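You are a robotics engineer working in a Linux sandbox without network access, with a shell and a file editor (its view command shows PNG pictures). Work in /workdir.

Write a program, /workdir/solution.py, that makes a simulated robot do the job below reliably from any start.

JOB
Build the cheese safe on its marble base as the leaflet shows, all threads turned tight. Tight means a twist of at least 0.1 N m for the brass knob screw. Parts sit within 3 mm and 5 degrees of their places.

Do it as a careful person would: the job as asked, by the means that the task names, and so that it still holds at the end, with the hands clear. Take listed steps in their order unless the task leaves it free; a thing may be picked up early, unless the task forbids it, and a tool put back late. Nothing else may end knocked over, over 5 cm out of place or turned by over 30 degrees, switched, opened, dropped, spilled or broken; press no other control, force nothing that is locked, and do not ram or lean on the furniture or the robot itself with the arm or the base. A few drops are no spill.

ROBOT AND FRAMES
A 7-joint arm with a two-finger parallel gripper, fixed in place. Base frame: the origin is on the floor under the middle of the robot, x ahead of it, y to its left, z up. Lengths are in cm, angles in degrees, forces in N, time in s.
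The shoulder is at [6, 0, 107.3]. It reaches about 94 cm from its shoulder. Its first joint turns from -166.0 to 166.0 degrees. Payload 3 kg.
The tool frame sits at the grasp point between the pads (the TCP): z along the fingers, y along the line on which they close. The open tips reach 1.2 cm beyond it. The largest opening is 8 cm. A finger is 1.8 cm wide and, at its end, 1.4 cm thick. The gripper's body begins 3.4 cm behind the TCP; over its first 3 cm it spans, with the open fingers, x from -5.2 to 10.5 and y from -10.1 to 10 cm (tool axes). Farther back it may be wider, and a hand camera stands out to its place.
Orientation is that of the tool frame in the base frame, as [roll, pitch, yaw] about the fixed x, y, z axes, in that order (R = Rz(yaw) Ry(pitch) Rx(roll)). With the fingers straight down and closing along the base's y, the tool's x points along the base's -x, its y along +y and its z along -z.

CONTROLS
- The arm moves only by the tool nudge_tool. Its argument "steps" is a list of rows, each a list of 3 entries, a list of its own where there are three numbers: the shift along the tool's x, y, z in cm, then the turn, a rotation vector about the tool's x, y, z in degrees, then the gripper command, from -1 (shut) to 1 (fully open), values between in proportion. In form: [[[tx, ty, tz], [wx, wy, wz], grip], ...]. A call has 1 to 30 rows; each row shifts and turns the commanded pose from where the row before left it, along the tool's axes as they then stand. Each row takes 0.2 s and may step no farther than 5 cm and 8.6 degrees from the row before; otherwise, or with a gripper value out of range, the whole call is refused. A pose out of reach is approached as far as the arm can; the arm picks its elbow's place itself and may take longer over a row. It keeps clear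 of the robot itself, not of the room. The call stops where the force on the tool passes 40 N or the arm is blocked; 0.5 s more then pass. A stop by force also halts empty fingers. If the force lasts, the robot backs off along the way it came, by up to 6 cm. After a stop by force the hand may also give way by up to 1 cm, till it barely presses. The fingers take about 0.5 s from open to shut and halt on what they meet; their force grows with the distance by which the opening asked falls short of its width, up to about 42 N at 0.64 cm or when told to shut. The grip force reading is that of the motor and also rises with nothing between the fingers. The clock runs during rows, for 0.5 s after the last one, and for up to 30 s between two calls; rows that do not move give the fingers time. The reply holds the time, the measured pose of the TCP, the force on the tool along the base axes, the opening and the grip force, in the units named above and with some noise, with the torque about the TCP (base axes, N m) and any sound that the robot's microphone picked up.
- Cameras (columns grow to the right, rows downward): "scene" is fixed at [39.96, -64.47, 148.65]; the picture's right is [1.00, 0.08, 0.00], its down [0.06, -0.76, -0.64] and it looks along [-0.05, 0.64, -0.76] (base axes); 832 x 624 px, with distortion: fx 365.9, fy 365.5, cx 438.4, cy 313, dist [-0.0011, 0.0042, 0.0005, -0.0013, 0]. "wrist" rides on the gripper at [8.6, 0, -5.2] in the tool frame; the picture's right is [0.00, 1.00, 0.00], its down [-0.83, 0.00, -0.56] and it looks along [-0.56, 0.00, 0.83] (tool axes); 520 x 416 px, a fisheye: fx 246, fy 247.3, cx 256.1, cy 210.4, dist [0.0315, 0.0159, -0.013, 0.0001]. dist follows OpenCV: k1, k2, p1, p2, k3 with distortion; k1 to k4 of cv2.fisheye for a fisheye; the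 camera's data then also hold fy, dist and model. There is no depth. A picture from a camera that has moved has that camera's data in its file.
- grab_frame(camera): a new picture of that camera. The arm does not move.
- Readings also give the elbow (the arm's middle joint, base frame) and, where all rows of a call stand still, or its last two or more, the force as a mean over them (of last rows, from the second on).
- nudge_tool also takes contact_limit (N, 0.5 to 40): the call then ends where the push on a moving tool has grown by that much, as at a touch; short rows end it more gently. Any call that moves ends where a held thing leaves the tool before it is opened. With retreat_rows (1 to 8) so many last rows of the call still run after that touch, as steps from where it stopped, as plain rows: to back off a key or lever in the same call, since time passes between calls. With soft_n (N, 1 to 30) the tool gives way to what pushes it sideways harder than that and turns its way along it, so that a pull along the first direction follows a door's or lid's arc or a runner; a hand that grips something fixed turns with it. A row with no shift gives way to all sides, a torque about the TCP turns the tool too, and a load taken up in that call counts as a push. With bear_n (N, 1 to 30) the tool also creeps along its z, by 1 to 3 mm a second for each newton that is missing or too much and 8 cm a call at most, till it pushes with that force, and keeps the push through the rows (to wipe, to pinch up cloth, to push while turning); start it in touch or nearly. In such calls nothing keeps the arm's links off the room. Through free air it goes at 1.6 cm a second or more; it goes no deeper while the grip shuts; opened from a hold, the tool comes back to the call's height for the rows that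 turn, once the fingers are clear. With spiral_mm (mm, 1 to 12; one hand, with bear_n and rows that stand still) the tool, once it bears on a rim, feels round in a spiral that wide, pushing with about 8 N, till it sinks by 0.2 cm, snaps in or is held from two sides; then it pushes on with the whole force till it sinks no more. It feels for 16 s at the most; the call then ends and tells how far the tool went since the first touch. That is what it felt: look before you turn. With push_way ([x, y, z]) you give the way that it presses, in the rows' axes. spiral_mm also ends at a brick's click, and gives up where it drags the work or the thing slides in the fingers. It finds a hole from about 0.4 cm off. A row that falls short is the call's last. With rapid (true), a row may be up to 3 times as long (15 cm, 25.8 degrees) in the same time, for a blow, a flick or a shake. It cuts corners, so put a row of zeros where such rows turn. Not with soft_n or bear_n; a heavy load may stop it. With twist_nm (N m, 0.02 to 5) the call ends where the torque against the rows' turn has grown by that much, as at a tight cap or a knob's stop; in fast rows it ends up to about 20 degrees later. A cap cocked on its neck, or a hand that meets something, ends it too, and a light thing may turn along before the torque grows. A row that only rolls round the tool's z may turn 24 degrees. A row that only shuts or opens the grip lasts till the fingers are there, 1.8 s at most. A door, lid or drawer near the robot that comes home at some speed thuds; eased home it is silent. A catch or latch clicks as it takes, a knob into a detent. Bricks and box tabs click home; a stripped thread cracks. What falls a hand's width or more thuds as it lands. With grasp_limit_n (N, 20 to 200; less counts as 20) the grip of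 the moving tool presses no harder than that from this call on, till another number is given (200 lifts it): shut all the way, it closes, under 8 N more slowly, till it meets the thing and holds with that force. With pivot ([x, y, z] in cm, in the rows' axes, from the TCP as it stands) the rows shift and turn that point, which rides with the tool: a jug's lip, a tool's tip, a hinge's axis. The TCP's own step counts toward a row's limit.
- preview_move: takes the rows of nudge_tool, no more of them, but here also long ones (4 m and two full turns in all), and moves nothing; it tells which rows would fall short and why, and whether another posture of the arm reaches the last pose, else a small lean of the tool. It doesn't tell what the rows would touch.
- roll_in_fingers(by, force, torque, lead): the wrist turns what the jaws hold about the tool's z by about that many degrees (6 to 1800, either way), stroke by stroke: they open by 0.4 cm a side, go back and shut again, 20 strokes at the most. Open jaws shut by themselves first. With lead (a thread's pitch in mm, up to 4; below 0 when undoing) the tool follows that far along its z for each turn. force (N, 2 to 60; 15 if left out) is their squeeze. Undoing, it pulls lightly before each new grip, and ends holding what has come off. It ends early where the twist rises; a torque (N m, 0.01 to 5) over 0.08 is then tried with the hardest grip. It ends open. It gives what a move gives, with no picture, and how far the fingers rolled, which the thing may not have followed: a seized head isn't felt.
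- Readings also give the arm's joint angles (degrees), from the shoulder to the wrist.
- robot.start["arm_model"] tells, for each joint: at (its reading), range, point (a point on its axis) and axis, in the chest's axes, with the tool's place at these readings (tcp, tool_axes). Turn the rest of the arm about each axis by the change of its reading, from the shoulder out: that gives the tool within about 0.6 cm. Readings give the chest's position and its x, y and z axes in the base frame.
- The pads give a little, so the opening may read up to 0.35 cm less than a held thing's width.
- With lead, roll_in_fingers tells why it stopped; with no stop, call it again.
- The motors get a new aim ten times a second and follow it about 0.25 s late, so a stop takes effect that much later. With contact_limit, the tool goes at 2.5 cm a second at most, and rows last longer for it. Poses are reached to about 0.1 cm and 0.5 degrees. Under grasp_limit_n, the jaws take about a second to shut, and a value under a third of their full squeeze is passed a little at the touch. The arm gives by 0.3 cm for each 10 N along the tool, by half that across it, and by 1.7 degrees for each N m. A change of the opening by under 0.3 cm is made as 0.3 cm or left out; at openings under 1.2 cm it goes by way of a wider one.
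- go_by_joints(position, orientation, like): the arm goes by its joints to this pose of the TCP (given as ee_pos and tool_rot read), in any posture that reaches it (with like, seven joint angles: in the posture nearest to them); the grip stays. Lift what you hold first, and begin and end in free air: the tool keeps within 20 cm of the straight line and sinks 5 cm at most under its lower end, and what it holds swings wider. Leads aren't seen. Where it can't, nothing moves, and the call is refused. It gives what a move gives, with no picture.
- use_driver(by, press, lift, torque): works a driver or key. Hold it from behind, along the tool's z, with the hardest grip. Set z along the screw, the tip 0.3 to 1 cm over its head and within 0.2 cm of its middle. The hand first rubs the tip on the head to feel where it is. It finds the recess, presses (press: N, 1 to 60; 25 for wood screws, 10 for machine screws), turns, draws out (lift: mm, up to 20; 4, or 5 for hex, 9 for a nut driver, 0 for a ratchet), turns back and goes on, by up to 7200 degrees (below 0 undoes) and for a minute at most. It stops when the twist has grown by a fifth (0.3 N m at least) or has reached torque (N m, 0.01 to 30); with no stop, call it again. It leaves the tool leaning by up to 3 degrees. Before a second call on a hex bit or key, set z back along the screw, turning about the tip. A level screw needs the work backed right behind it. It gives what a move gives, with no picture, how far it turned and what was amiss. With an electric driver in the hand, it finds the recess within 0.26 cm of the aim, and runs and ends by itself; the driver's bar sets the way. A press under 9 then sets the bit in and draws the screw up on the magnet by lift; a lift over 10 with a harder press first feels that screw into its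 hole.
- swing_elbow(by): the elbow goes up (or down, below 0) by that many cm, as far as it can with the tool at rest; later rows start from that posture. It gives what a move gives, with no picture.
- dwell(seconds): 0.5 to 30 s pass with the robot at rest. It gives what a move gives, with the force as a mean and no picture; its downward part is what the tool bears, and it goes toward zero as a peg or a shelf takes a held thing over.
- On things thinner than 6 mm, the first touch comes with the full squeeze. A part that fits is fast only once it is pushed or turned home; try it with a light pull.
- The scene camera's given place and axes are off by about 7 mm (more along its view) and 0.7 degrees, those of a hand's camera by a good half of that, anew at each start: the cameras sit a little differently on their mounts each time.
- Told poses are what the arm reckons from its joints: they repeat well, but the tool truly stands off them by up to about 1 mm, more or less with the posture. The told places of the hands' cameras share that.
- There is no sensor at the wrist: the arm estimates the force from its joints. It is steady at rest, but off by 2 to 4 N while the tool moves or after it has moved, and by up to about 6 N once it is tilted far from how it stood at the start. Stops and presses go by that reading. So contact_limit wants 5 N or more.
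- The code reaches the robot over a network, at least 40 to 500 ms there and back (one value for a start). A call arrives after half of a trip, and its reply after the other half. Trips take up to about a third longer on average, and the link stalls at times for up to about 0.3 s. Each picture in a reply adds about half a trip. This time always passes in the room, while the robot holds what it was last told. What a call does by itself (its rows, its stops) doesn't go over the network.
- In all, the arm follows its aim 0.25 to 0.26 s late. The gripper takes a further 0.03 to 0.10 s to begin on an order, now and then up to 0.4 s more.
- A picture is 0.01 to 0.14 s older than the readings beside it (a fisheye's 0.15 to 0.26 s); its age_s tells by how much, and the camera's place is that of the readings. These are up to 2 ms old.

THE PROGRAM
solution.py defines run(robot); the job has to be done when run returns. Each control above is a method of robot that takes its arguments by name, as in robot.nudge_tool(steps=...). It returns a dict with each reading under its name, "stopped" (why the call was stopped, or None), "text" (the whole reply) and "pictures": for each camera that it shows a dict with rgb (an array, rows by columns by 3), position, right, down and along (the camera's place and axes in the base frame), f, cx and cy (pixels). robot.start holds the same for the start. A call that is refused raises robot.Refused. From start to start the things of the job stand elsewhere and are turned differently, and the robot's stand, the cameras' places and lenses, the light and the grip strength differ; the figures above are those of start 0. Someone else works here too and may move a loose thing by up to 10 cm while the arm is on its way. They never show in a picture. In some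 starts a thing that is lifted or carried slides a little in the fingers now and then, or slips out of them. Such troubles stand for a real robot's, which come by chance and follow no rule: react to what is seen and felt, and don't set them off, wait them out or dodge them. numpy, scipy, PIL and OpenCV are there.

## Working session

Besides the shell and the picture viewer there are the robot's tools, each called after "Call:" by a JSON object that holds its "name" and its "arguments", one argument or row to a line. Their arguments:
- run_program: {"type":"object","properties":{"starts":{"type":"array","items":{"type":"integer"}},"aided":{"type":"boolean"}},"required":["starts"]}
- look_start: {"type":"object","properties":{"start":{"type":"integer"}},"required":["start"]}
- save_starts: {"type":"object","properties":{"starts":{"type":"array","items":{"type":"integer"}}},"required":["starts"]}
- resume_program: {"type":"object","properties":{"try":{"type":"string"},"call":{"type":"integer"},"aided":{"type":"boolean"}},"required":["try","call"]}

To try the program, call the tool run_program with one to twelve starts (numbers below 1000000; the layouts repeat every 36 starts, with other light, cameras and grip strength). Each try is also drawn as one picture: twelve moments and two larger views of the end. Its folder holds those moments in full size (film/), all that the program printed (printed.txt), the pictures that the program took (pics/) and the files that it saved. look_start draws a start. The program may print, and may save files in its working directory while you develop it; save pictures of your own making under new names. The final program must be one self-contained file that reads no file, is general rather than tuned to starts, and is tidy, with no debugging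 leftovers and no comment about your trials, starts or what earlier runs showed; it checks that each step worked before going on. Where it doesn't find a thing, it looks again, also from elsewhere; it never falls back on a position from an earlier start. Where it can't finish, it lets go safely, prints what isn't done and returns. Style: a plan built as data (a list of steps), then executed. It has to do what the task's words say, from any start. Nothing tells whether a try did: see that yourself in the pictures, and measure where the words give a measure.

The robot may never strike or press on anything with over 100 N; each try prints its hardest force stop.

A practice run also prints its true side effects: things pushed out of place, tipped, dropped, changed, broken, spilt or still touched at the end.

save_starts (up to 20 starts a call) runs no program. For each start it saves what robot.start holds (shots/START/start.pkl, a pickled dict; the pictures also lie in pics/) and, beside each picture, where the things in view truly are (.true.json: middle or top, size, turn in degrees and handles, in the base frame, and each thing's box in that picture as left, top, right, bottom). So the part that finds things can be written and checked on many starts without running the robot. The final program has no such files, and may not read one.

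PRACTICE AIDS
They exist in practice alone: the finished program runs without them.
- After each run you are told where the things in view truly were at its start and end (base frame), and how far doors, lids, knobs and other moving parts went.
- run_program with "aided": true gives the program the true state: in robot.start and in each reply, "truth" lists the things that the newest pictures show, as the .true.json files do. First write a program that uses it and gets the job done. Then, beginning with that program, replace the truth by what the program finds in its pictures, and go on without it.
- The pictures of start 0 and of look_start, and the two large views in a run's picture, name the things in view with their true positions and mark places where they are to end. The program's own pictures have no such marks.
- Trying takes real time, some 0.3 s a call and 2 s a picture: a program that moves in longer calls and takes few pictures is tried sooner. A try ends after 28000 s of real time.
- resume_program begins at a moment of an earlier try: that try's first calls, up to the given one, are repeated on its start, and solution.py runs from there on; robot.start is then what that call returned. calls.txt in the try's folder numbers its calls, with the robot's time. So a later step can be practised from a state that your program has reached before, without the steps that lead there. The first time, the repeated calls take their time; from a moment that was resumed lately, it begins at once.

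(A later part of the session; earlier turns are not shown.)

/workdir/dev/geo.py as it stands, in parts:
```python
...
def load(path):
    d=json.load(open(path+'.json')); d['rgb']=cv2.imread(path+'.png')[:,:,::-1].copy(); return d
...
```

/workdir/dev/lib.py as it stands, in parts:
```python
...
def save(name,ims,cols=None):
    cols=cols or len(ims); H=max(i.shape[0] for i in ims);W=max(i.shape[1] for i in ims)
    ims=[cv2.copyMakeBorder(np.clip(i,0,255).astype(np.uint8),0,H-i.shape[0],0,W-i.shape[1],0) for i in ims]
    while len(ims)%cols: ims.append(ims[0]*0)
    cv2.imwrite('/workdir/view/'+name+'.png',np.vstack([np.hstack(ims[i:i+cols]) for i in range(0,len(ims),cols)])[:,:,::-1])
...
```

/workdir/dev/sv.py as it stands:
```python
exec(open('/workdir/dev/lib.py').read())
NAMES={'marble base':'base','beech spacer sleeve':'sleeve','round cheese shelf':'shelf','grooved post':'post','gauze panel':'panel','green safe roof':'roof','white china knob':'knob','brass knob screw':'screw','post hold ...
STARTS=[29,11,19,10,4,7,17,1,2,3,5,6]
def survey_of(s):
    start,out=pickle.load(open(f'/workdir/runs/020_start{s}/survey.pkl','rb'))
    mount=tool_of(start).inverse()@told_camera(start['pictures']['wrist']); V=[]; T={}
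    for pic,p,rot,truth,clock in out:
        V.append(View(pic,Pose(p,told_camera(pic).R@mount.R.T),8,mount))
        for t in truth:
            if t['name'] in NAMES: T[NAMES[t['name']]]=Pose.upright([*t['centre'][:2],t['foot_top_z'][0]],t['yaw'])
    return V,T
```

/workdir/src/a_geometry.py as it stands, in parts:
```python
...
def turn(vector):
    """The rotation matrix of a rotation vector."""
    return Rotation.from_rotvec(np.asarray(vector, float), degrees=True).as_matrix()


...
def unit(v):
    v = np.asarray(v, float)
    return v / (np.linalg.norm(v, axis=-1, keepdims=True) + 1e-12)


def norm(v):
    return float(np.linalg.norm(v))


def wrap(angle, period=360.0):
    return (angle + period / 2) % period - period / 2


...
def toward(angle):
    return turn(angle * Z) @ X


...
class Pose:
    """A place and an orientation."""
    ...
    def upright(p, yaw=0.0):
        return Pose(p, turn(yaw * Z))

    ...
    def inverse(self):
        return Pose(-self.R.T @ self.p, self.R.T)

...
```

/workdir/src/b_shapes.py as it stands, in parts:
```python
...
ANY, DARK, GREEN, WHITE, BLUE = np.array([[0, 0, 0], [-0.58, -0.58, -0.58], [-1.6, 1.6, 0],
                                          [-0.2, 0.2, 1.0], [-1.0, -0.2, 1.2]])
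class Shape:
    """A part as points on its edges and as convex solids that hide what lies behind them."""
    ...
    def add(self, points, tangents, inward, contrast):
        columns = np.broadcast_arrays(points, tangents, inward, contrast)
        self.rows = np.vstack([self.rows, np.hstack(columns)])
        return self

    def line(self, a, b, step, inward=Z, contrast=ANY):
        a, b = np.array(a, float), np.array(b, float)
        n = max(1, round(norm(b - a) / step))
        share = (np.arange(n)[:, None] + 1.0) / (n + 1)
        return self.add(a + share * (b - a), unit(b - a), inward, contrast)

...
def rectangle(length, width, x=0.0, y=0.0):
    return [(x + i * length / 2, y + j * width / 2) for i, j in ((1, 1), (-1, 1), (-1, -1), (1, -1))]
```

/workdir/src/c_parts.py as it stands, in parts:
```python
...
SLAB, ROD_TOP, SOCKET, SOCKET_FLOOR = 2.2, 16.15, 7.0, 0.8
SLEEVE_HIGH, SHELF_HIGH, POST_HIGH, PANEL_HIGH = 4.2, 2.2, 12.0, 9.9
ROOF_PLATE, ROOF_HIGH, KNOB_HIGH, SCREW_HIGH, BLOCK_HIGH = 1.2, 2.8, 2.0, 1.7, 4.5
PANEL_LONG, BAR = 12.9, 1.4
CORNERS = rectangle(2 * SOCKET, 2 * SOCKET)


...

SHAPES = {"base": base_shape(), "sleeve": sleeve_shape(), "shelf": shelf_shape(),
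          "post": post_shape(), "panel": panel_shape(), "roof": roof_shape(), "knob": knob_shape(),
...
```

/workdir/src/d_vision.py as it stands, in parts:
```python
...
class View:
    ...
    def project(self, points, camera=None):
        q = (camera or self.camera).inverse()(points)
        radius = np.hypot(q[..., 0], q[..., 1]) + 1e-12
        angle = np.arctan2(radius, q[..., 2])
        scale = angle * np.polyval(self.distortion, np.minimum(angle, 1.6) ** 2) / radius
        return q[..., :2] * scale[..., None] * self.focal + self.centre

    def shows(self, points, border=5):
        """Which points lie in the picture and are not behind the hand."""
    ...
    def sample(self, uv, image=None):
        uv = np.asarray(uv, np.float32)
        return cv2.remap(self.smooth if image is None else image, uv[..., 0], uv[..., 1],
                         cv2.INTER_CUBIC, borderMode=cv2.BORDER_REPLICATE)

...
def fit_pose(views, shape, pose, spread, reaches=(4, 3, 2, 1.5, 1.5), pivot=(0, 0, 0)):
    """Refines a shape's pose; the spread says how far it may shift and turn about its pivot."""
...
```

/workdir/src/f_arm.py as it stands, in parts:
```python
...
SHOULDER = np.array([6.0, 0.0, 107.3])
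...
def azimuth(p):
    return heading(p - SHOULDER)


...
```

View /workdir/view/a.png

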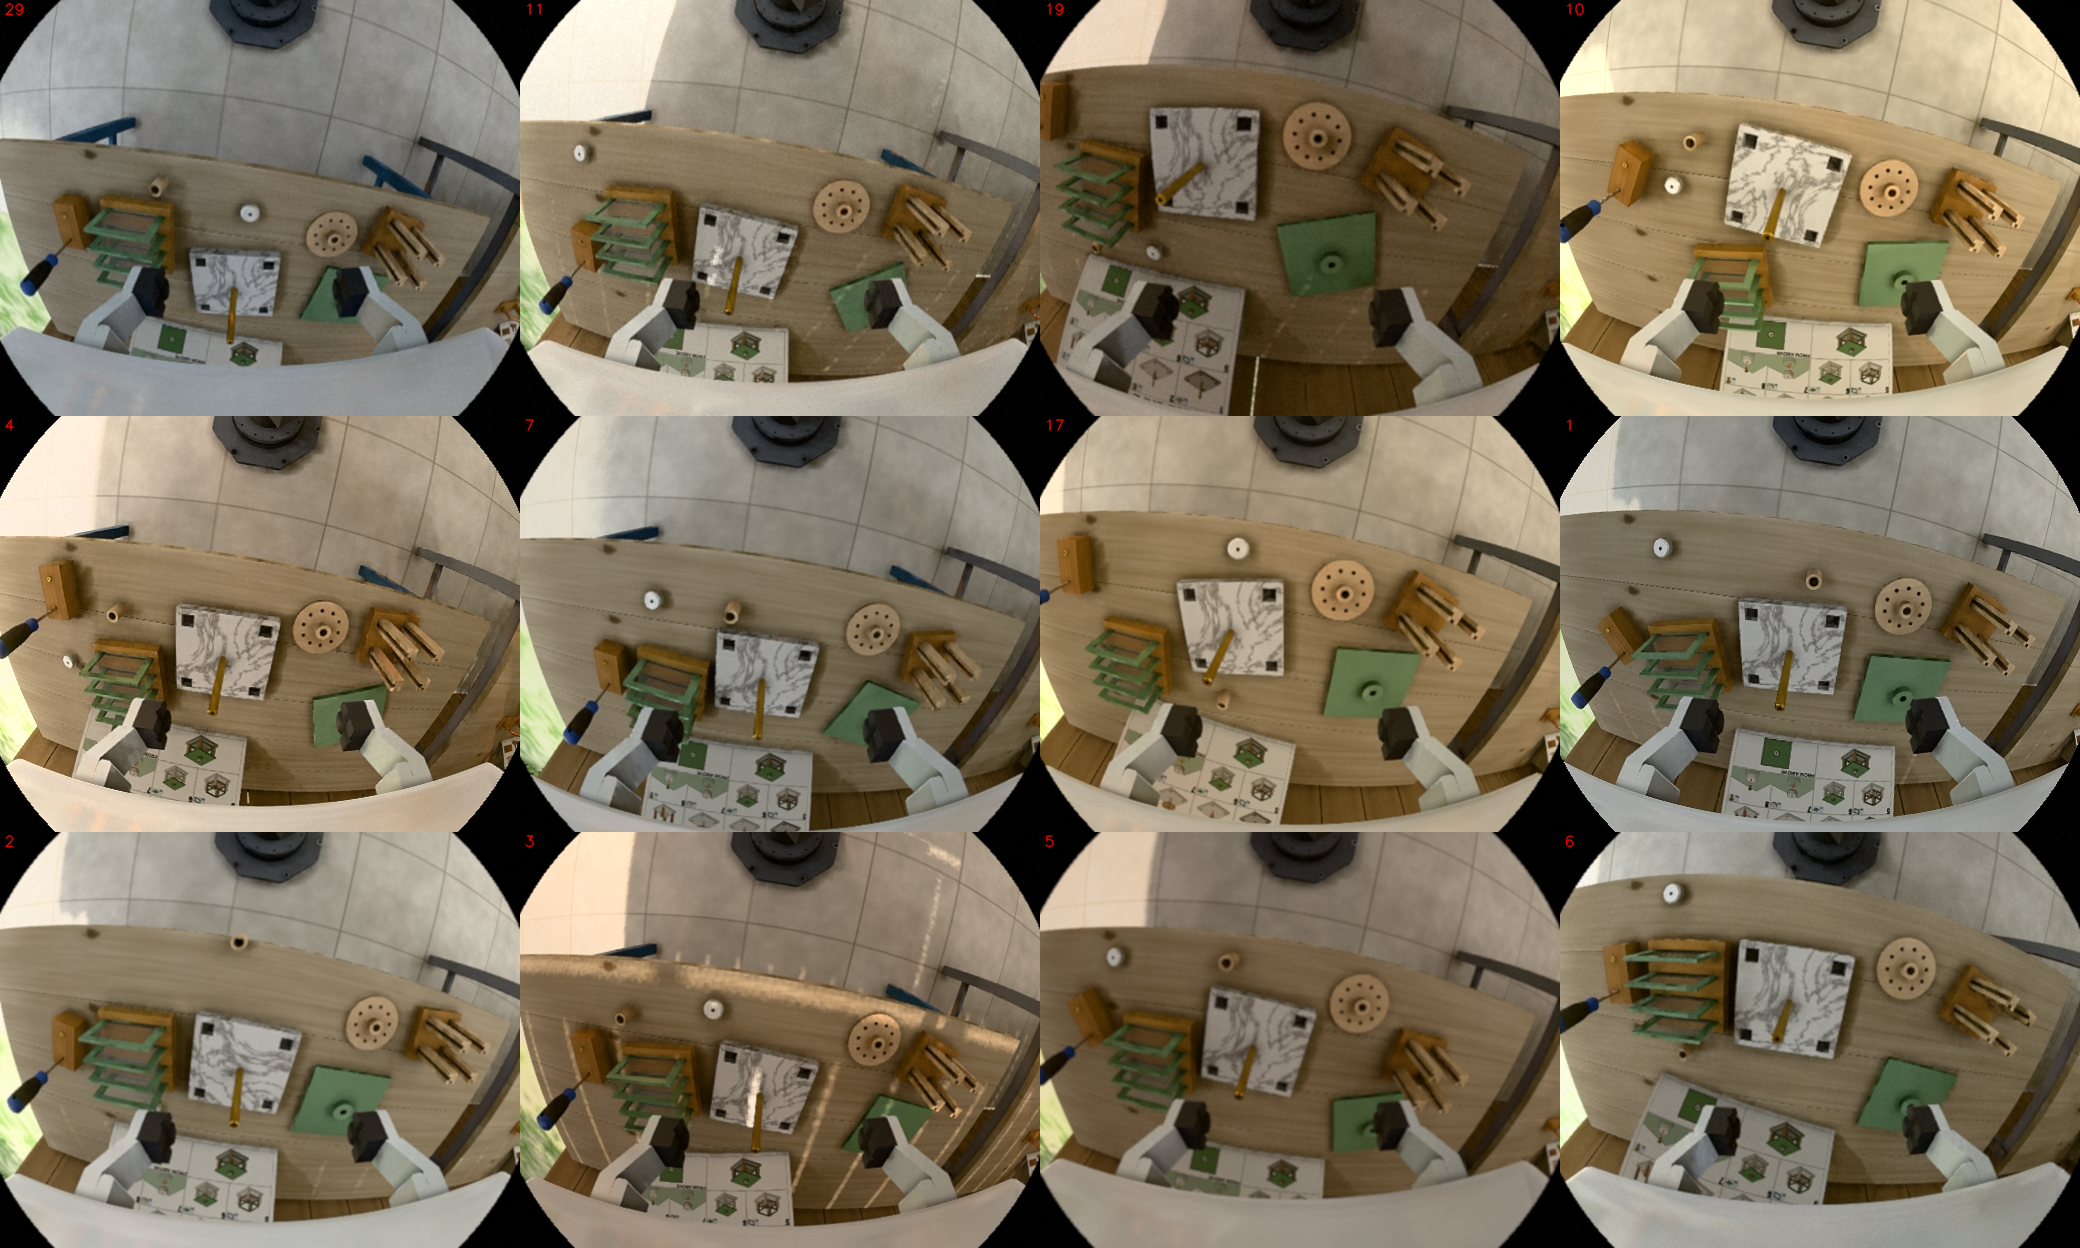

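```bash
cd /workdir && cat > /tmp/v.py <<'EOF'
exec(open('/workdir/dev/sv.py').read())
def feat(c):
    l=np.log(np.asarray(c)+6); return np.stack([l.mean(-1),l[...,1]-l[...,0],l[...,2]-l[...,1]],-1)
M={'marble':('base',[(x,y,2.2) for x in(-5,-3,3,5) for y in (-5,-3,3,5)]),'socket':('base',[(7,7,2.2),(-7,7,2.2),(7,-7,2.2)]),'roof':('roof',[(5,5,1.2),(-5,5,1.2),(5,-5,1.2)]),'shelf':('shelf',[(4.7,0,.6),(-4.7,0,.6),(0,4.7,.6)]),
'bore':('sleeve',[(0,0,4.2)]),'rim':('sleeve',[(1,0,4.2),(-1,0,4.2),(0,1,4.2),(0,-1,4.2)]),'knob':('knob',[(1,0,2),(-1,0,2),(0,1,2)]),'block':('block',[(2,0,4.5),(-2,0,4.5)]),'cap':('block',[(0,3.2,20)]),'bar':('rack',[(x,y,10.5) for x in(-3,3) for y in(-6,-2,2,6)])}
R={k:[] for k in M}
for s in STARTS:
    V,T=survey_of(s); tabs=[]
    for v in V:
        az=azimuth(v.tool.p); P=np.array([SHOULDER*(1,1,0)+r*toward(a)+74*Z for r in range(52,86,1) for a in np.arange(az-25,az+25,1)]); P=P[v.shows(P)]
        tabs.append(np.median(feat(v.sample(v.project(P)[None])[0]),0))
    tab=np.median(tabs,0); print(s,tab,'L by view',np.round(np.array(tabs)[:,0]-tab[0],1))
    for k,(n,pts) in M.items():
        out=[]
        for v in V:
            P=T[n](pts); P=P[v.shows(P)]
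            if len(P) and norm((v.camera.p-T[n].p)[:2])<28: out+=list(feat(v.sample(v.project(P)[None])[0])-tab)
        if out: R[k].append(np.median(out,0))
for k in M: print(k,np.min(R[k],0),np.median(R[k],0),np.max(R[k],0))
import json
for s in range(36):
    st=pickle.load(open(f'/workdir/shots/{s}/start.pkl','rb'))
    if s%6==0: print(st['chest position'],st['ee_pos'],st['arm_model']['joints'][1] if s==0 and 'joints' in st['arm_model'] else '')
EOF
python3 /tmp/v.py
```

```text
29 [ 4.685 -0.051 -0.138] L by view [-0.1 -0.1 -0.  -0.   0.1  0.  -0.1 -0.   0.3  0.5  0.4  0.4  0.  -0.1]
11 [ 4.712 -0.116 -0.243] L by view [-0.1 -0.1 -0.1 -0.1 -0.  -0.1  0.   0.2  0.3  0.8  0.8  0.8  0.2 -0. ]
19 [ 4.356 -0.189 -0.379] L by view [ 0.2 -0.1 -0.1 -0.  -0.  -0.  -0.1  0.   0.2  0.6  1.   0.3  0.1 -0.1]
10 [ 4.85  -0.159 -0.342] L by view [ 0.  -0.  -0.1  0.1 -0.1 -0.2 -0.1 -0.   0.1  0.3  0.4  0.2  0.  -0.1]
4 [ 4.77  -0.16  -0.289] L by view [-0.1 -0.1 -0.2  0.  -0.  -0.1 -0.   0.1  0.3  0.5  0.7  0.5  0.1 -0. ]
7 [ 4.725 -0.088 -0.194] L by view [-0.  -0.1 -0.1 -0.   0.  -0.1 -0.1  0.1  0.2  0.5  0.7  0.6  0.2 -0.1]
17 [ 4.734 -0.172 -0.34 ] L by view [ 0.  -0.1 -0.   0.1  0.2 -0.  -0.1 -0.2  0.1  0.4  0.5  0.1 -0.1 -0. ]
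1 [ 4.752 -0.086 -0.209] L by view [-0.1 -0.2 -0.   0.   0.  -0.1 -0.1 -0.   0.   0.3  0.6  0.2  0.  -0. ]
2 [ 4.794 -0.106 -0.224] L by view [-0.1 -0.1 -0.1  0.1  0.  -0.1 -0.  -0.1  0.1  0.4  0.7  0.5  0.1 -0.1]
3 [ 4.585 -0.194 -0.32 ] L by view [-0.  -0.1 -0.1  0.  -0.  -0.  -0.1  0.1  0.4  0.5  0.9  0.8  0.1 -0.1]
5 [ 4.589 -0.179 -0.317] L by view [ 0.1 -0.2 -0.1  0.1  0.2 -0.1 -0.1 -0.1  0.1  0.4  0.9  0.3 -0.1 -0.2]
6 [ 4.656 -0.104 -0.254] L by view [-0.1 -0.1 -0.1 -0.  -0.1 -0.   0.   0.1  0.2  0.5  0.6  0.3  0.2 -0.1]
marble [0.179 0.075 0.161] [0.303 0.092 0.196] [0.476 0.113 0.294]
socket [-1.99  -0.103 -0.43 ] [-1.294 -0.008 -0.122] [-0.026  0.086  0.277]
roof [-0.37   0.306 -0.171] [-0.265  0.339 -0.111] [-0.106  0.407 -0.087]
shelf [ 0.016 -0.08  -0.079] [ 0.114 -0.06  -0.046] [ 0.182 -0.042 -0.02 ]
bore [-2.057 -0.341 -0.887] [-1.456 -0.207 -0.454] [-0.293 -0.046 -0.095]
rim [-0.492 -0.1   -0.302] [-0.142 -0.056 -0.085] [ 0.068 -0.033 -0.036]
knob [-0.102  0.073  0.133] [0.45  0.097 0.183] [0.622 0.105 0.204]
block [-0.437 -0.287 -0.777] [-0.381 -0.227 -0.625] [-0.191 -0.202 -0.515]
cap [-0.814  0.268  0.629] [-0.486  0.463  0.765] [-0.128  0.613  0.895]
bar [-0.53  -0.07  -0.422] [-0.251  0.281 -0.128] [-0.103  0.327 -0.049]
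[0.01, -0.01, 107.31] [39.39, 27.32, 102.41] 
[0.03, -0.0, 107.3] [24.39, 36.01, 100.34] 
[-0.0, 0.0, 107.3] [10.89, 45.84, 105.45] 
[0.03, -0.0, 107.29] [44.46, 3.95, 109.19] 
[0.0, 0.0, 107.3] [39.66, 10.65, 107.76] 
[0.02, -0.03, 107.3] [25.28, 49.4, 106.92] 
```

```bash
cd /workdir && cat > src/e_search.py <<'EOF'
# ------------------------------------------------------------------------------------ search

CELL = 0.25
MATERIALS = ("white", "green", "orange", "blue", "dark", "beech")


def tints(rgb):
    """Brightness, greenness and blueness on a log scale, where light adds a constant to each."""
    red, green, blue = np.moveaxis(np.log(np.maximum(rgb, 0) + 6), -1, 0)
    return np.stack([(red + green + blue) / 3, green - red, blue - green], -1)


def materials(view, table_tint):
    """How much each pixel looks like each material, judged against the table's wood."""
    light, green, blue = np.moveaxis(tints(view.smooth) - table_tint, -1, 0)

    def ramp(value, low, high):
        return np.clip((value - low) / (high - low), 0, 1)

    lit = ramp(light, -1.3, -0.8)
    return np.stack([lit * ramp(blue + green, 0.08, 0.2) * ramp(blue, 0.02, 0.1) * ramp(blue, 0.6, 0.45),
                     lit * ramp(green - 0.5 * blue, 0.14, 0.28),
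                     lit * ramp(blue + green, -0.3, -0.55),
                     ramp(blue, 0.4, 0.6) * ramp(green, 0.1, 0.25),
                     ramp(light, -0.45, -1.1),
                     ramp(light, -0.3, 0) * ramp(green, -0.015, -0.05) * ramp(blue, -0.35, -0.2)],
                    -1).astype(np.float32)


def patch(outer, inner=0.0, at=((0, 0),)):
    """Points between two outlines about each centre; an outline is a radius or a rectangle's sides."""
    ticks = np.arange(-100, 101) * CELL
    grid = np.stack(np.meshgrid(ticks, ticks), -1).reshape(-1, 2)

    def within(size):
        if np.isscalar(size):
            return np.linalg.norm(grid, axis=1) < size
        return (np.abs(grid) < np.array(size) / 2).all(1)

    return np.vstack([grid[within(outer) & ~within(inner)] + centre for centre in at])


def leaflet_looks():
    looks = [("white", 0.6, patch((40, 1.5), at=[(0, -1.5)]), -1.0)]
    for z in (2.2, 4.5, 10.7):
        y = z / np.tan(np.radians(LEAFLET_SLOPE))
        looks += [("white", z, patch((41, 1.2), at=[(0, y)]), 0.2),
                  ("white", z, patch((2, 1.2), at=[(-19.5, y), (19.5, y)]), 0.15),
                  ("white", z, patch((2, 1.2), at=[(-23, y), (23, y)]), -0.15)]
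    return looks


# For each thing: the turn after which it looks the same, the least score that counts as a find, and
# what it shows from above, as (material, height, points, weight).
LOOKS = {
    "base": (90, 0.45, [("white", SLAB, patch((17.8, 17.8), 6.5), 0.9),
                        ("white", SLAB, patch((23, 23), (20, 20)), -0.9),
                        ("dark", SLAB, patch((1.6, 1.6), at=CORNERS), 0.3)]),
    "roof": (90, 0.5, [("green", ROOF_PLATE, patch((17.5, 17.5)), 1.0),
                       ("green", ROOF_PLATE, patch((22, 22), (19, 19)), -0.8)]),
    "rack": (180, 0.3, [("orange", RACK_HIGH, patch((14.6, 15.6)), 0.7),
                        ("orange", RACK_HIGH, patch((19, 20), (16.5, 17.5)), -0.5),
                        ("green", SEAT + PANEL_HIGH, patch((12.5, 0.6), at=SLOTS), 0.6)]),
    "block": (360, 0.6, [("orange", BLOCK_HIGH, patch((5.6, 10.6)), 0.8),
                         ("orange", BLOCK_HIGH, patch((9, 14), (7, 12)), -0.5),
                         ("blue", 20.0, patch(1.3, at=[(0, 3.2)]), 0.7)]),
    "stand": (90, 0.3, [("orange", SLAB, patch((10.6, 10.6)), 0.8),
                        ("orange", SLAB, patch((15, 15), (12.5, 12.5)), -0.8),
                        ("beech", SEAT + POST_HIGH, patch((1.8, 1.8), at=PITS), 0.3)]),
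    "shelf": (36, 0.4, [("beech", 0.6, patch(5.2, 2), 0.5), ("beech", 0.6, patch(7, 5.8), -0.5),
                        ("dark", 0.6, patch(0.3, at=[3.6 * toward(a)[:2] for a in range(0, 360, 36)]), 0.5),
                        ("dark", 0.6, patch(5.2, 2), -0.8), ("dark", SHELF_HIGH, patch(0.6), 0.4)]),
    "leaflet": (360, 0.45, leaflet_looks()),
    "knob": (0, 0.4, [("white", KNOB_HIGH, patch(1.5, 0.5), 1.0), ("white", KNOB_HIGH, patch(3.8, 2.6), -1.2)]),
    "sleeve": (0, 0.3, [("dark", SLEEVE_HIGH, patch(0.6), 1.0), ("dark", SLEEVE_HIGH, patch(1.2, 0.9), -0.9),
                        ("beech", SLEEVE_HIGH, patch(1.2, 0.9), 0.3)]),
}


class Chart:
    """Several views laid over each other on level planes, to find things by what they show there."""

    def __init__(self, views, table_tint, low, high):
        self.views, self.low = views, np.array(low, float)
        self.nodes = np.stack(np.meshgrid(np.arange(low[0], high[0]), np.arange(low[1], high[1])), -1) + 0.375
        self.size = (4 * self.nodes.shape[1], 4 * self.nodes.shape[0])
        self.places = self.low + CELL * np.stack(np.meshgrid(*map(np.arange, self.size)), -1)
        self.images = [materials(view, table_tint) for view in views]
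        self.layers = {}

    def layer(self, z):
        """The materials on a level plane, as a mean over the views that favours those from above."""
        if z not in self.layers:
            points = np.dstack([self.nodes, np.full(self.nodes.shape[:2], z)])
            total, weights = 0, 2e-3
            for view, image in zip(self.views, self.images):
                steep = np.maximum(unit(view.camera.p - points)[..., 2], 0) ** 4
                shown = view.shows(points.reshape(-1, 3)).reshape(steep.shape)
                weight = cv2.resize(cv2.erode((steep * shown).astype(np.float32), None), self.size)[..., None]
                uv = cv2.resize(view.project(points).astype(np.float32), self.size)
                total = total + weight * cv2.remap(image, uv, None, cv2.INTER_LINEAR)
                weights = weights + weight
            self.layers[z] = total / weights
        return self.layers[z]

    def scores(self, looks, floor, yaw):
        total = 0
        for material, height, points, weight in looks:
            cells = np.round(points @ turn(yaw * Z)[:2, :2].T / CELL).astype(int)
            half = np.abs(cells).max()
            kernel = np.zeros((2 * half + 1,) * 2, np.float32)
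            np.add.at(kernel, (cells[:, 1] + half, cells[:, 0] + half), weight / len(cells))
            layer = np.ascontiguousarray(self.layer(floor + height)[..., MATERIALS.index(material)])
            total = total + cv2.filter2D(layer, -1, kernel, borderType=cv2.BORDER_CONSTANT)
        return total

    def candidates(self, looks, floor, yaws, allowed, count=4):
        """The best-scoring upright poses where the mask allows, as (score, pose)."""
        best, best_yaw = np.full(self.size[::-1], -9.0), np.zeros(self.size[::-1])
        for yaw in yaws:
            score = self.scores(looks, floor, yaw)
            best_yaw[score > best] = yaw
            best = np.maximum(best, score)
        best[~allowed] = -9
        found = []
        for _ in range(count):
            at = np.unravel_index(best.argmax(), best.shape)
            found.append((best[at], Pose.upright([*self.places[at], floor], best_yaw[at])))
            best[np.linalg.norm(self.places - self.places[at], axis=-1) < 3] = -9
        return found

    def covered(self, shape, pose, margin):
        """The mask of a thing's footprint."""
        mask = np.zeros(self.size[::-1], np.uint8)
        outline = cv2.convexHull(((pose(shape.cloud)[:, :2] - self.low) / CELL).astype(np.int32))
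        cv2.fillConvexPoly(mask, outline, 1)
        cv2.polylines(mask, [outline], True, 1, max(1, round(2 * margin / CELL)))
        return mask > 0


def table_tint_of(views, z):
    """The commonest tint on the table's plane within the arm's reach."""
    points = np.array([(SHOULDER + r * toward(a)) * (1, 1, 0) + z * Z
                       for r in range(56, 90, 2) for a in range(-30, 100, 2)])
    samples = np.vstack([tints(view.sample(view.project(points)[None])[0])[
        view.shows(points) & (unit(view.camera.p - points)[:, 2] > 0.7)] for view in views])
    warm = samples[samples[:, 2] < np.percentile(samples[:, 2], 70)]
    tint = np.median(warm, 0)
    for _ in range(4):
        tint = np.median(samples[(np.abs(samples - tint) < (0.4, 0.06, 0.08)).all(1)], 0)
    return tint


EOF
python3 - <<'EOF'
s=open('/workdir/src/c_parts.py').read()
s=s.replace('''CORNERS = rectangle(2 * SOCKET, 2 * SOCKET)
''','''RACK_HIGH, SEAT, LEAFLET_SLOPE = 2.6, 0.8, 63.0
CORNERS, PITS = rectangle(2 * SOCKET, 2 * SOCKET), rectangle(6, 6)
SLOTS = [(0, y) for y in (-6, -2, 2, 6)]
''').replace('''SHAPES = {''','''def leaflet_shape():
    """Its origin is the middle of its lower edge, and it leans back along y."""
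    up = turn(LEAFLET_SLOPE * X) @ Y
    shape = Shape().line(-21 * X, 21 * X, 1.0, up, WHITE)
    for x in (-21, 21):
        shape.line(x * X, x * X + 29.7 * up, 1.0, -np.sign(x) * X, WHITE)
    shape.cloud = np.array([x * X + s * up for x in np.linspace(-21, 21, 29) for s in np.linspace(0, 29.7, 21)])
    return shape


SHAPES = {"leaflet": leaflet_shape(), ''')
open('/workdir/src/c_parts.py','w').write(s)
EOF
cat > dev/t_search.py <<'EOF'
exec(open('/workdir/dev/sv.py').read())
import time
for s in STARTS:
    V,T=survey_of(s); t0=time.time(); tint=table_tint_of(V,74); C=Chart(V,tint,(-20,-65),(105,105))
    free=np.linalg.norm(C.places-SHOULDER[:2],axis=-1); free=(free>28)&(free<108); line=''
    for kind,(period,least,looks) in LOOKS.items():
        yaws=range(0,period or 1,6 if kind!='leaflet' else 4)
        if kind=='leaflet': yaws=range(-130,10,4)
        c=C.candidates(looks,74,yaws,free,2); sc,p=c[0]
        free&=~C.covered(SHAPES[kind],p,1.0)
        if kind=='leaflet':
            f=fit_pose(V,SHAPES[kind],p,(1,1,0,3,0,3),(8,6,4,3,2)); lf=f'L {sc:.2f}/{c[1][0]:.2f} q{f.quality:.2f} rx{f.x[3]:.1f} '+(str((f.pose.inverse()@T[kind]).p[:2].round(1)) if kind in T else ''); continue
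        line+=f'{kind[:3]} {sc:.2f}/{c[1][0]:.2f} {norm(p.p-T[kind].p):.1f},{wrap(p.yaw-T[kind].yaw,period or 1):.0f}|'
    print(s,line,lf,f'{time.time()-t0:.0f}s')
    if s==3: save('a',[255*np.flipud(C.layer(74+z)[160:,:,i]) for i,z in enumerate((2.2,1.2,2.6,20.,4.2,.6)) for _ in [0]] and [np.dstack([255*np.flipud(C.layer(74+z)[260:,:,i])]*3) for i,z in enumerate((2.2,1.2,2.6,20.,4.2,.6))],3)
EOF
python3 dev/t_search.py
```

```text
29 bas 0.88/0.48 1.5,2|roo 0.88/0.62 2.3,2|rac 0.57/0.52 1.1,-4|blo 1.28/0.92 1.2,0|sta 0.50/0.36 1.6,2|she 0.53/0.38 1.2,-3|kno 0.82/0.44 1.2,0|sle 0.50/0.49 79.4,0| L 0.76/0.71 q0.09 rx1.5  31s
11 bas 0.96/0.50 0.4,2|roo 0.93/0.64 0.4,-1|rac 0.63/0.56 0.3,-1|blo 1.29/0.99 0.4,-1|sta 0.46/0.32 0.4,1|she 0.66/0.42 0.3,-2|kno 0.91/0.49 0.2,0|sle 0.63/0.61 84.2,0| L 0.79/0.73 q0.62 rx-3.0  27s
19 bas 0.97/0.52 1.1,-2|roo 0.87/0.63 1.1,1|rac 0.81/0.68 1.4,-2|blo 1.22/1.02 1.1,0|sta 0.44/0.31 1.6,0|she 0.43/0.42 1.3,1|kno 0.88/0.65 1.5,0|sle 0.70/0.61 97.2,-0| L 0.90/0.76 q0.36 rx6.0 [-1.5  9.1] 30s
10 bas 1.00/0.48 0.5,-3|roo 0.96/0.66 0.9,0|rac 0.74/0.67 0.7,-2|blo 1.29/1.03 0.3,-0|sta 0.50/0.34 0.7,2|she 0.74/0.41 0.5,-1|kno 0.99/0.64 0.5,0|sle 0.88/0.62 0.4,0| L 0.78/0.74 q0.70 rx-0.3 [-0.3  9.8] 28s
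4 bas 0.96/0.51 0.5,2|roo 0.91/0.65 0.5,1|rac 0.64/0.57 0.3,-2|blo 1.27/0.99 0.5,-3|sta 0.43/0.32 0.2,-2|she 0.66/0.41 0.7,1|kno 0.86/0.54 0.7,0|sle 0.68/0.61 65.5,0| L 0.77/0.74 q0.61 rx-2.0  28s
7 bas 0.98/0.51 0.6,3|roo 0.91/0.64 0.7,2|rac 0.76/0.67 0.4,-3|blo 1.37/1.00 0.5,2|sta 0.56/0.36 0.3,3|she 0.67/0.42 0.4,-2|kno 0.98/0.62 0.4,0|sle 0.82/0.72 0.4,0| L 0.73/0.72 q0.44 rx2.8  29s
17 bas 1.04/0.51 0.1,0|roo 0.94/0.66 0.4,-2|rac 0.77/0.70 0.0,-1|blo 1.31/1.10 0.3,3|sta 0.53/0.35 0.2,1|she 0.73/0.38 0.3,-1|kno 1.00/0.49 0.1,0|sle 0.74/0.49 0.4,0| L 0.76/0.73 q0.09 rx-1.2 [-20.7  98.3] 29s
1 bas 1.04/0.53 0.4,-1|roo 0.96/0.66 0.4,0|rac 0.76/0.67 0.4,3|blo 1.36/1.03 0.4,-1|sta 0.59/0.35 0.6,-1|she 0.78/0.42 0.3,-1|kno 0.99/0.64 0.4,0|sle 0.79/0.64 0.4,0| L 0.81/0.74 q0.67 rx3.9 [0.1 9.1] 28s
2 bas 1.02/0.53 0.3,-1|roo 0.95/0.66 0.4,-2|rac 0.72/0.62 0.4,1|blo 1.33/1.01 0.6,-2|sta 0.61/0.38 0.5,1|she 0.71/0.43 0.4,-3|kno 0.70/0.55 0.4,0|sle 0.73/0.67 43.7,0| L 0.76/0.73 q0.61 rx-1.5  27s
3 bas 1.00/0.52 0.4,1|roo 0.92/0.63 0.7,1|rac 0.74/0.66 0.8,2|blo 1.33/0.99 0.4,-1|sta 0.45/0.30 0.3,-1|she 0.59/0.40 0.7,-2|kno 0.93/0.56 0.5,0|sle 0.69/0.63 0.7,0| L 0.79/0.74 q0.61 rx-2.2  25s
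5 bas 0.94/0.51 0.8,2|roo 0.90/0.64 1.7,0|rac 0.68/0.59 1.3,-2|blo 1.19/0.98 0.6,0|sta 0.44/0.29 0.8,0|she 0.45/0.42 0.5,4|kno 0.89/0.46 0.8,0|sle 0.52/0.49 37.1,0| L 0.76/0.75 q0.07 rx0.2  24s
6 bas 0.92/0.54 0.2,3|roo 0.89/0.66 0.5,-3|rac 0.59/0.51 0.2,1|blo 1.17/0.86 0.4,4|sta 0.48/0.31 0.2,1|she 0.47/0.41 0.4,-3|kno 0.74/0.46 0.6,0|sle 0.51/0.50 63.7,0| L 0.75/0.72 q0.10 rx-0.9 [-12.2  89.3] 26s
```

View /workdir/view/a.png

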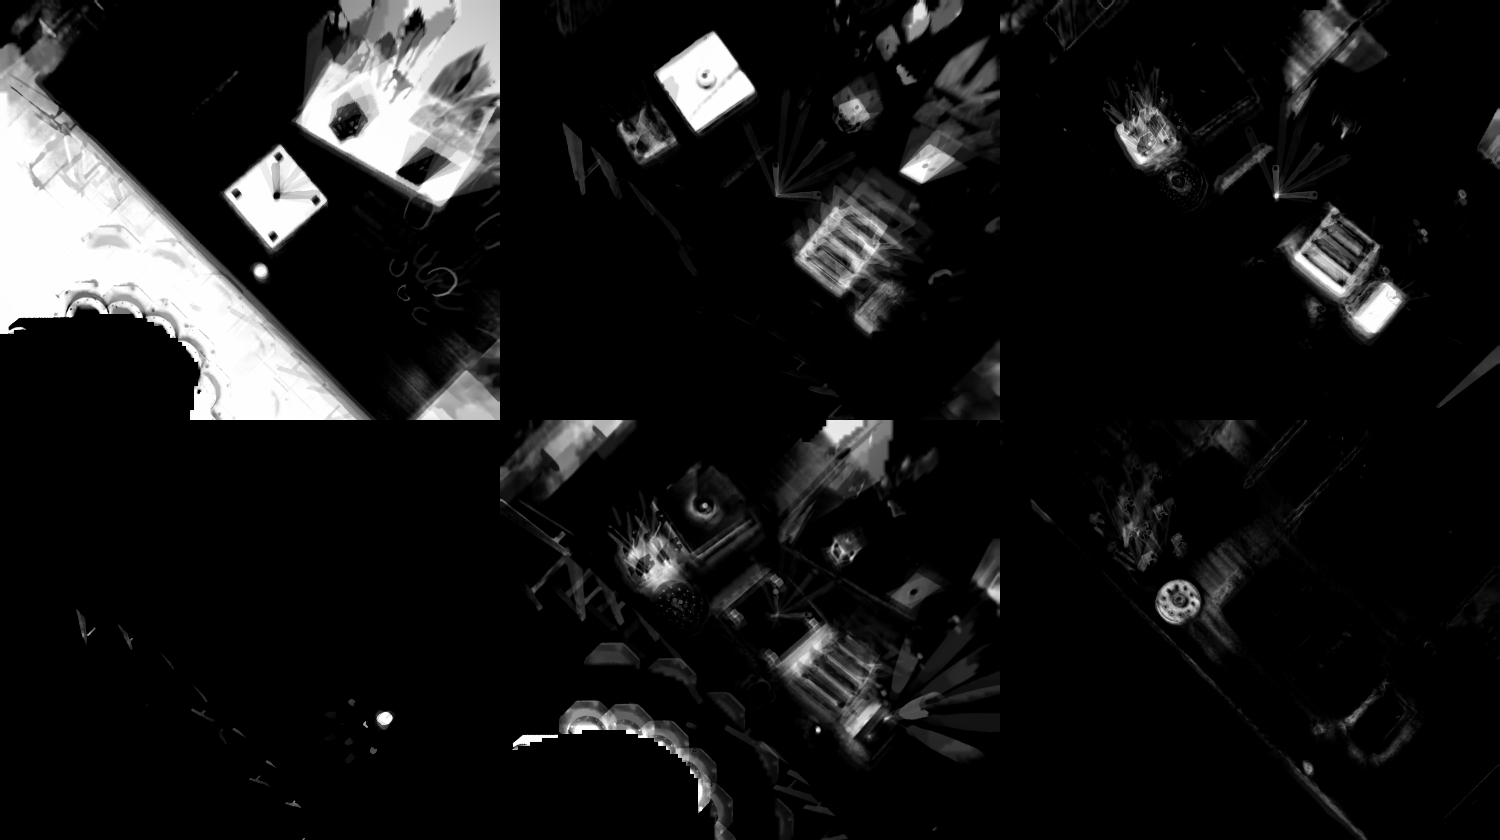

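```bash
cd /workdir && ls -la . src dev && wc -l src/*.py dev/*.py
```

```text
.:
total 72
drwxr-xr-x  9 agent agent  4096 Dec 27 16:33 .
drwxr-xr-x 22 root  root   4096 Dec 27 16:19 ..
drwxr-xr-x  2 agent agent  4096 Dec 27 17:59 dev
drwxr-xr-x  2 agent agent  4096 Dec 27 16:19 pics
drwxr-xr-x 31 agent agent  4096 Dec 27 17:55 runs
drwxr-xr-x 38 agent agent  4096 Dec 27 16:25 shots
-rw-r--r--  1 agent agent 31653 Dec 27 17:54 solution.py
drwxr-xr-x  2 agent agent  4096 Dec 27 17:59 src
drwxr-xr-x  3 agent agent  4096 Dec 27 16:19 start0
drwxr-xr-x  2 agent agent  4096 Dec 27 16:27 view

dev:
total 116
drwxr-xr-x 2 agent agent 4096 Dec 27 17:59 .
drwxr-xr-x 9 agent agent 4096 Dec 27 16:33 ..
-rw-r--r-- 1 agent agent  173 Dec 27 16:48 build.py
-rw-r--r-- 1 agent agent  708 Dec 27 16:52 cal.py
-rw-r--r-- 1 agent agent 1938 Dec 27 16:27 geo.py
-rw-r--r-- 1 agent agent 2466 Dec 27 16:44 lib.py
-rw-r--r-- 1 agent agent 1878 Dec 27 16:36 m1.py
-rw-r--r-- 1 agent agent  606 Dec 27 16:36 m2.py
-rw-r--r-- 1 agent agent 3186 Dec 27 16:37 m3.py
-rw-r--r-- 1 agent agent  327 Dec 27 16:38 m4.py
-rw-r--r-- 1 agent agent 2056 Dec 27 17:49 m5.py
-rw-r--r-- 1 agent agent  456 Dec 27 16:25 mont.py
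-rw-r--r-- 1 agent agent  862 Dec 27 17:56 sv.py
-rw-r--r-- 1 agent agent 1164 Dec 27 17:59 t_search.py
-rw-r--r-- 1 agent agent  613 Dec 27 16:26 tile.py
-rw-r--r-- 1 agent agent  253 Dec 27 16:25 truth.py
-rw-r--r-- 1 agent agent 4362 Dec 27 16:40 x1.py
-rw-r--r-- 1 agent agent 1662 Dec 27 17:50 x10.py
-rw-r--r-- 1 agent agent  500 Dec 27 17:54 x11.py
-rw-r--r-- 1 agent agent 1043 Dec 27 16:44 x2.py
-rw-r--r-- 1 agent agent 2777 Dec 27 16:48 x3.py
-rw-r--r-- 1 agent agent 2378 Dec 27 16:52 x4.py
-rw-r--r-- 1 agent agent 2782 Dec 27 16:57 x5.py
-rw-r--r-- 1 agent agent 2179 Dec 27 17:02 x6.py
-rw-r--r-- 1 agent agent 1253 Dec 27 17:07 x7.py
-rw-r--r-- 1 agent agent 1458 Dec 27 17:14 x8.py
-rw-r--r-- 1 agent agent  695 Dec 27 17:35 x9.py
-rw-r--r-- 1 agent agent 3053 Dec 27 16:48 xlib.py

src:
total 52
drwxr-xr-x 2 agent agent 4096 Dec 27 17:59 .
drwxr-xr-x 9 agent agent 4096 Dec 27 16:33 ..
-rw-r--r-- 1 agent agent 2493 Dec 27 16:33 a_geometry.py
-rw-r--r-- 1 agent agent 5697 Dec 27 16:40 b_shapes.py
-rw-r--r-- 1 agent agent 5066 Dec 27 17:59 c_parts.py
-rw-r--r-- 1 agent agent 7694 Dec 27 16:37 d_vision.py
-rw-r--r-- 1 agent agent 7983 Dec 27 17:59 e_search.py
-rw-r--r-- 1 agent agent 7717 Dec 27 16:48 f_arm.py
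   96 src/a_geometry.py
  112 src/b_shapes.py
  114 src/c_parts.py
  154 src/d_vision.py
  153 src/e_search.py
  187 src/f_arm.py
    4 dev/build.py
    1 dev/cal.py
   31 dev/geo.py
   38 dev/lib.py
   35 dev/m1.py
   10 dev/m2.py
   51 dev/m3.py
    7 dev/m4.py
   30 dev/m5.py
   10 dev/mont.py
   11 dev/sv.py
   15 dev/t_search.py
   11 dev/tile.py
    7 dev/truth.py
   58 dev/x1.py
   22 dev/x10.py
    9 dev/x11.py
   19 dev/x2.py
   42 dev/x3.py
   43 dev/x4.py
   39 dev/x5.py
   35 dev/x6.py
   20 dev/x7.py
   22 dev/x8.py
   12 dev/x9.py
   38 dev/xlib.py
 1436 total
```

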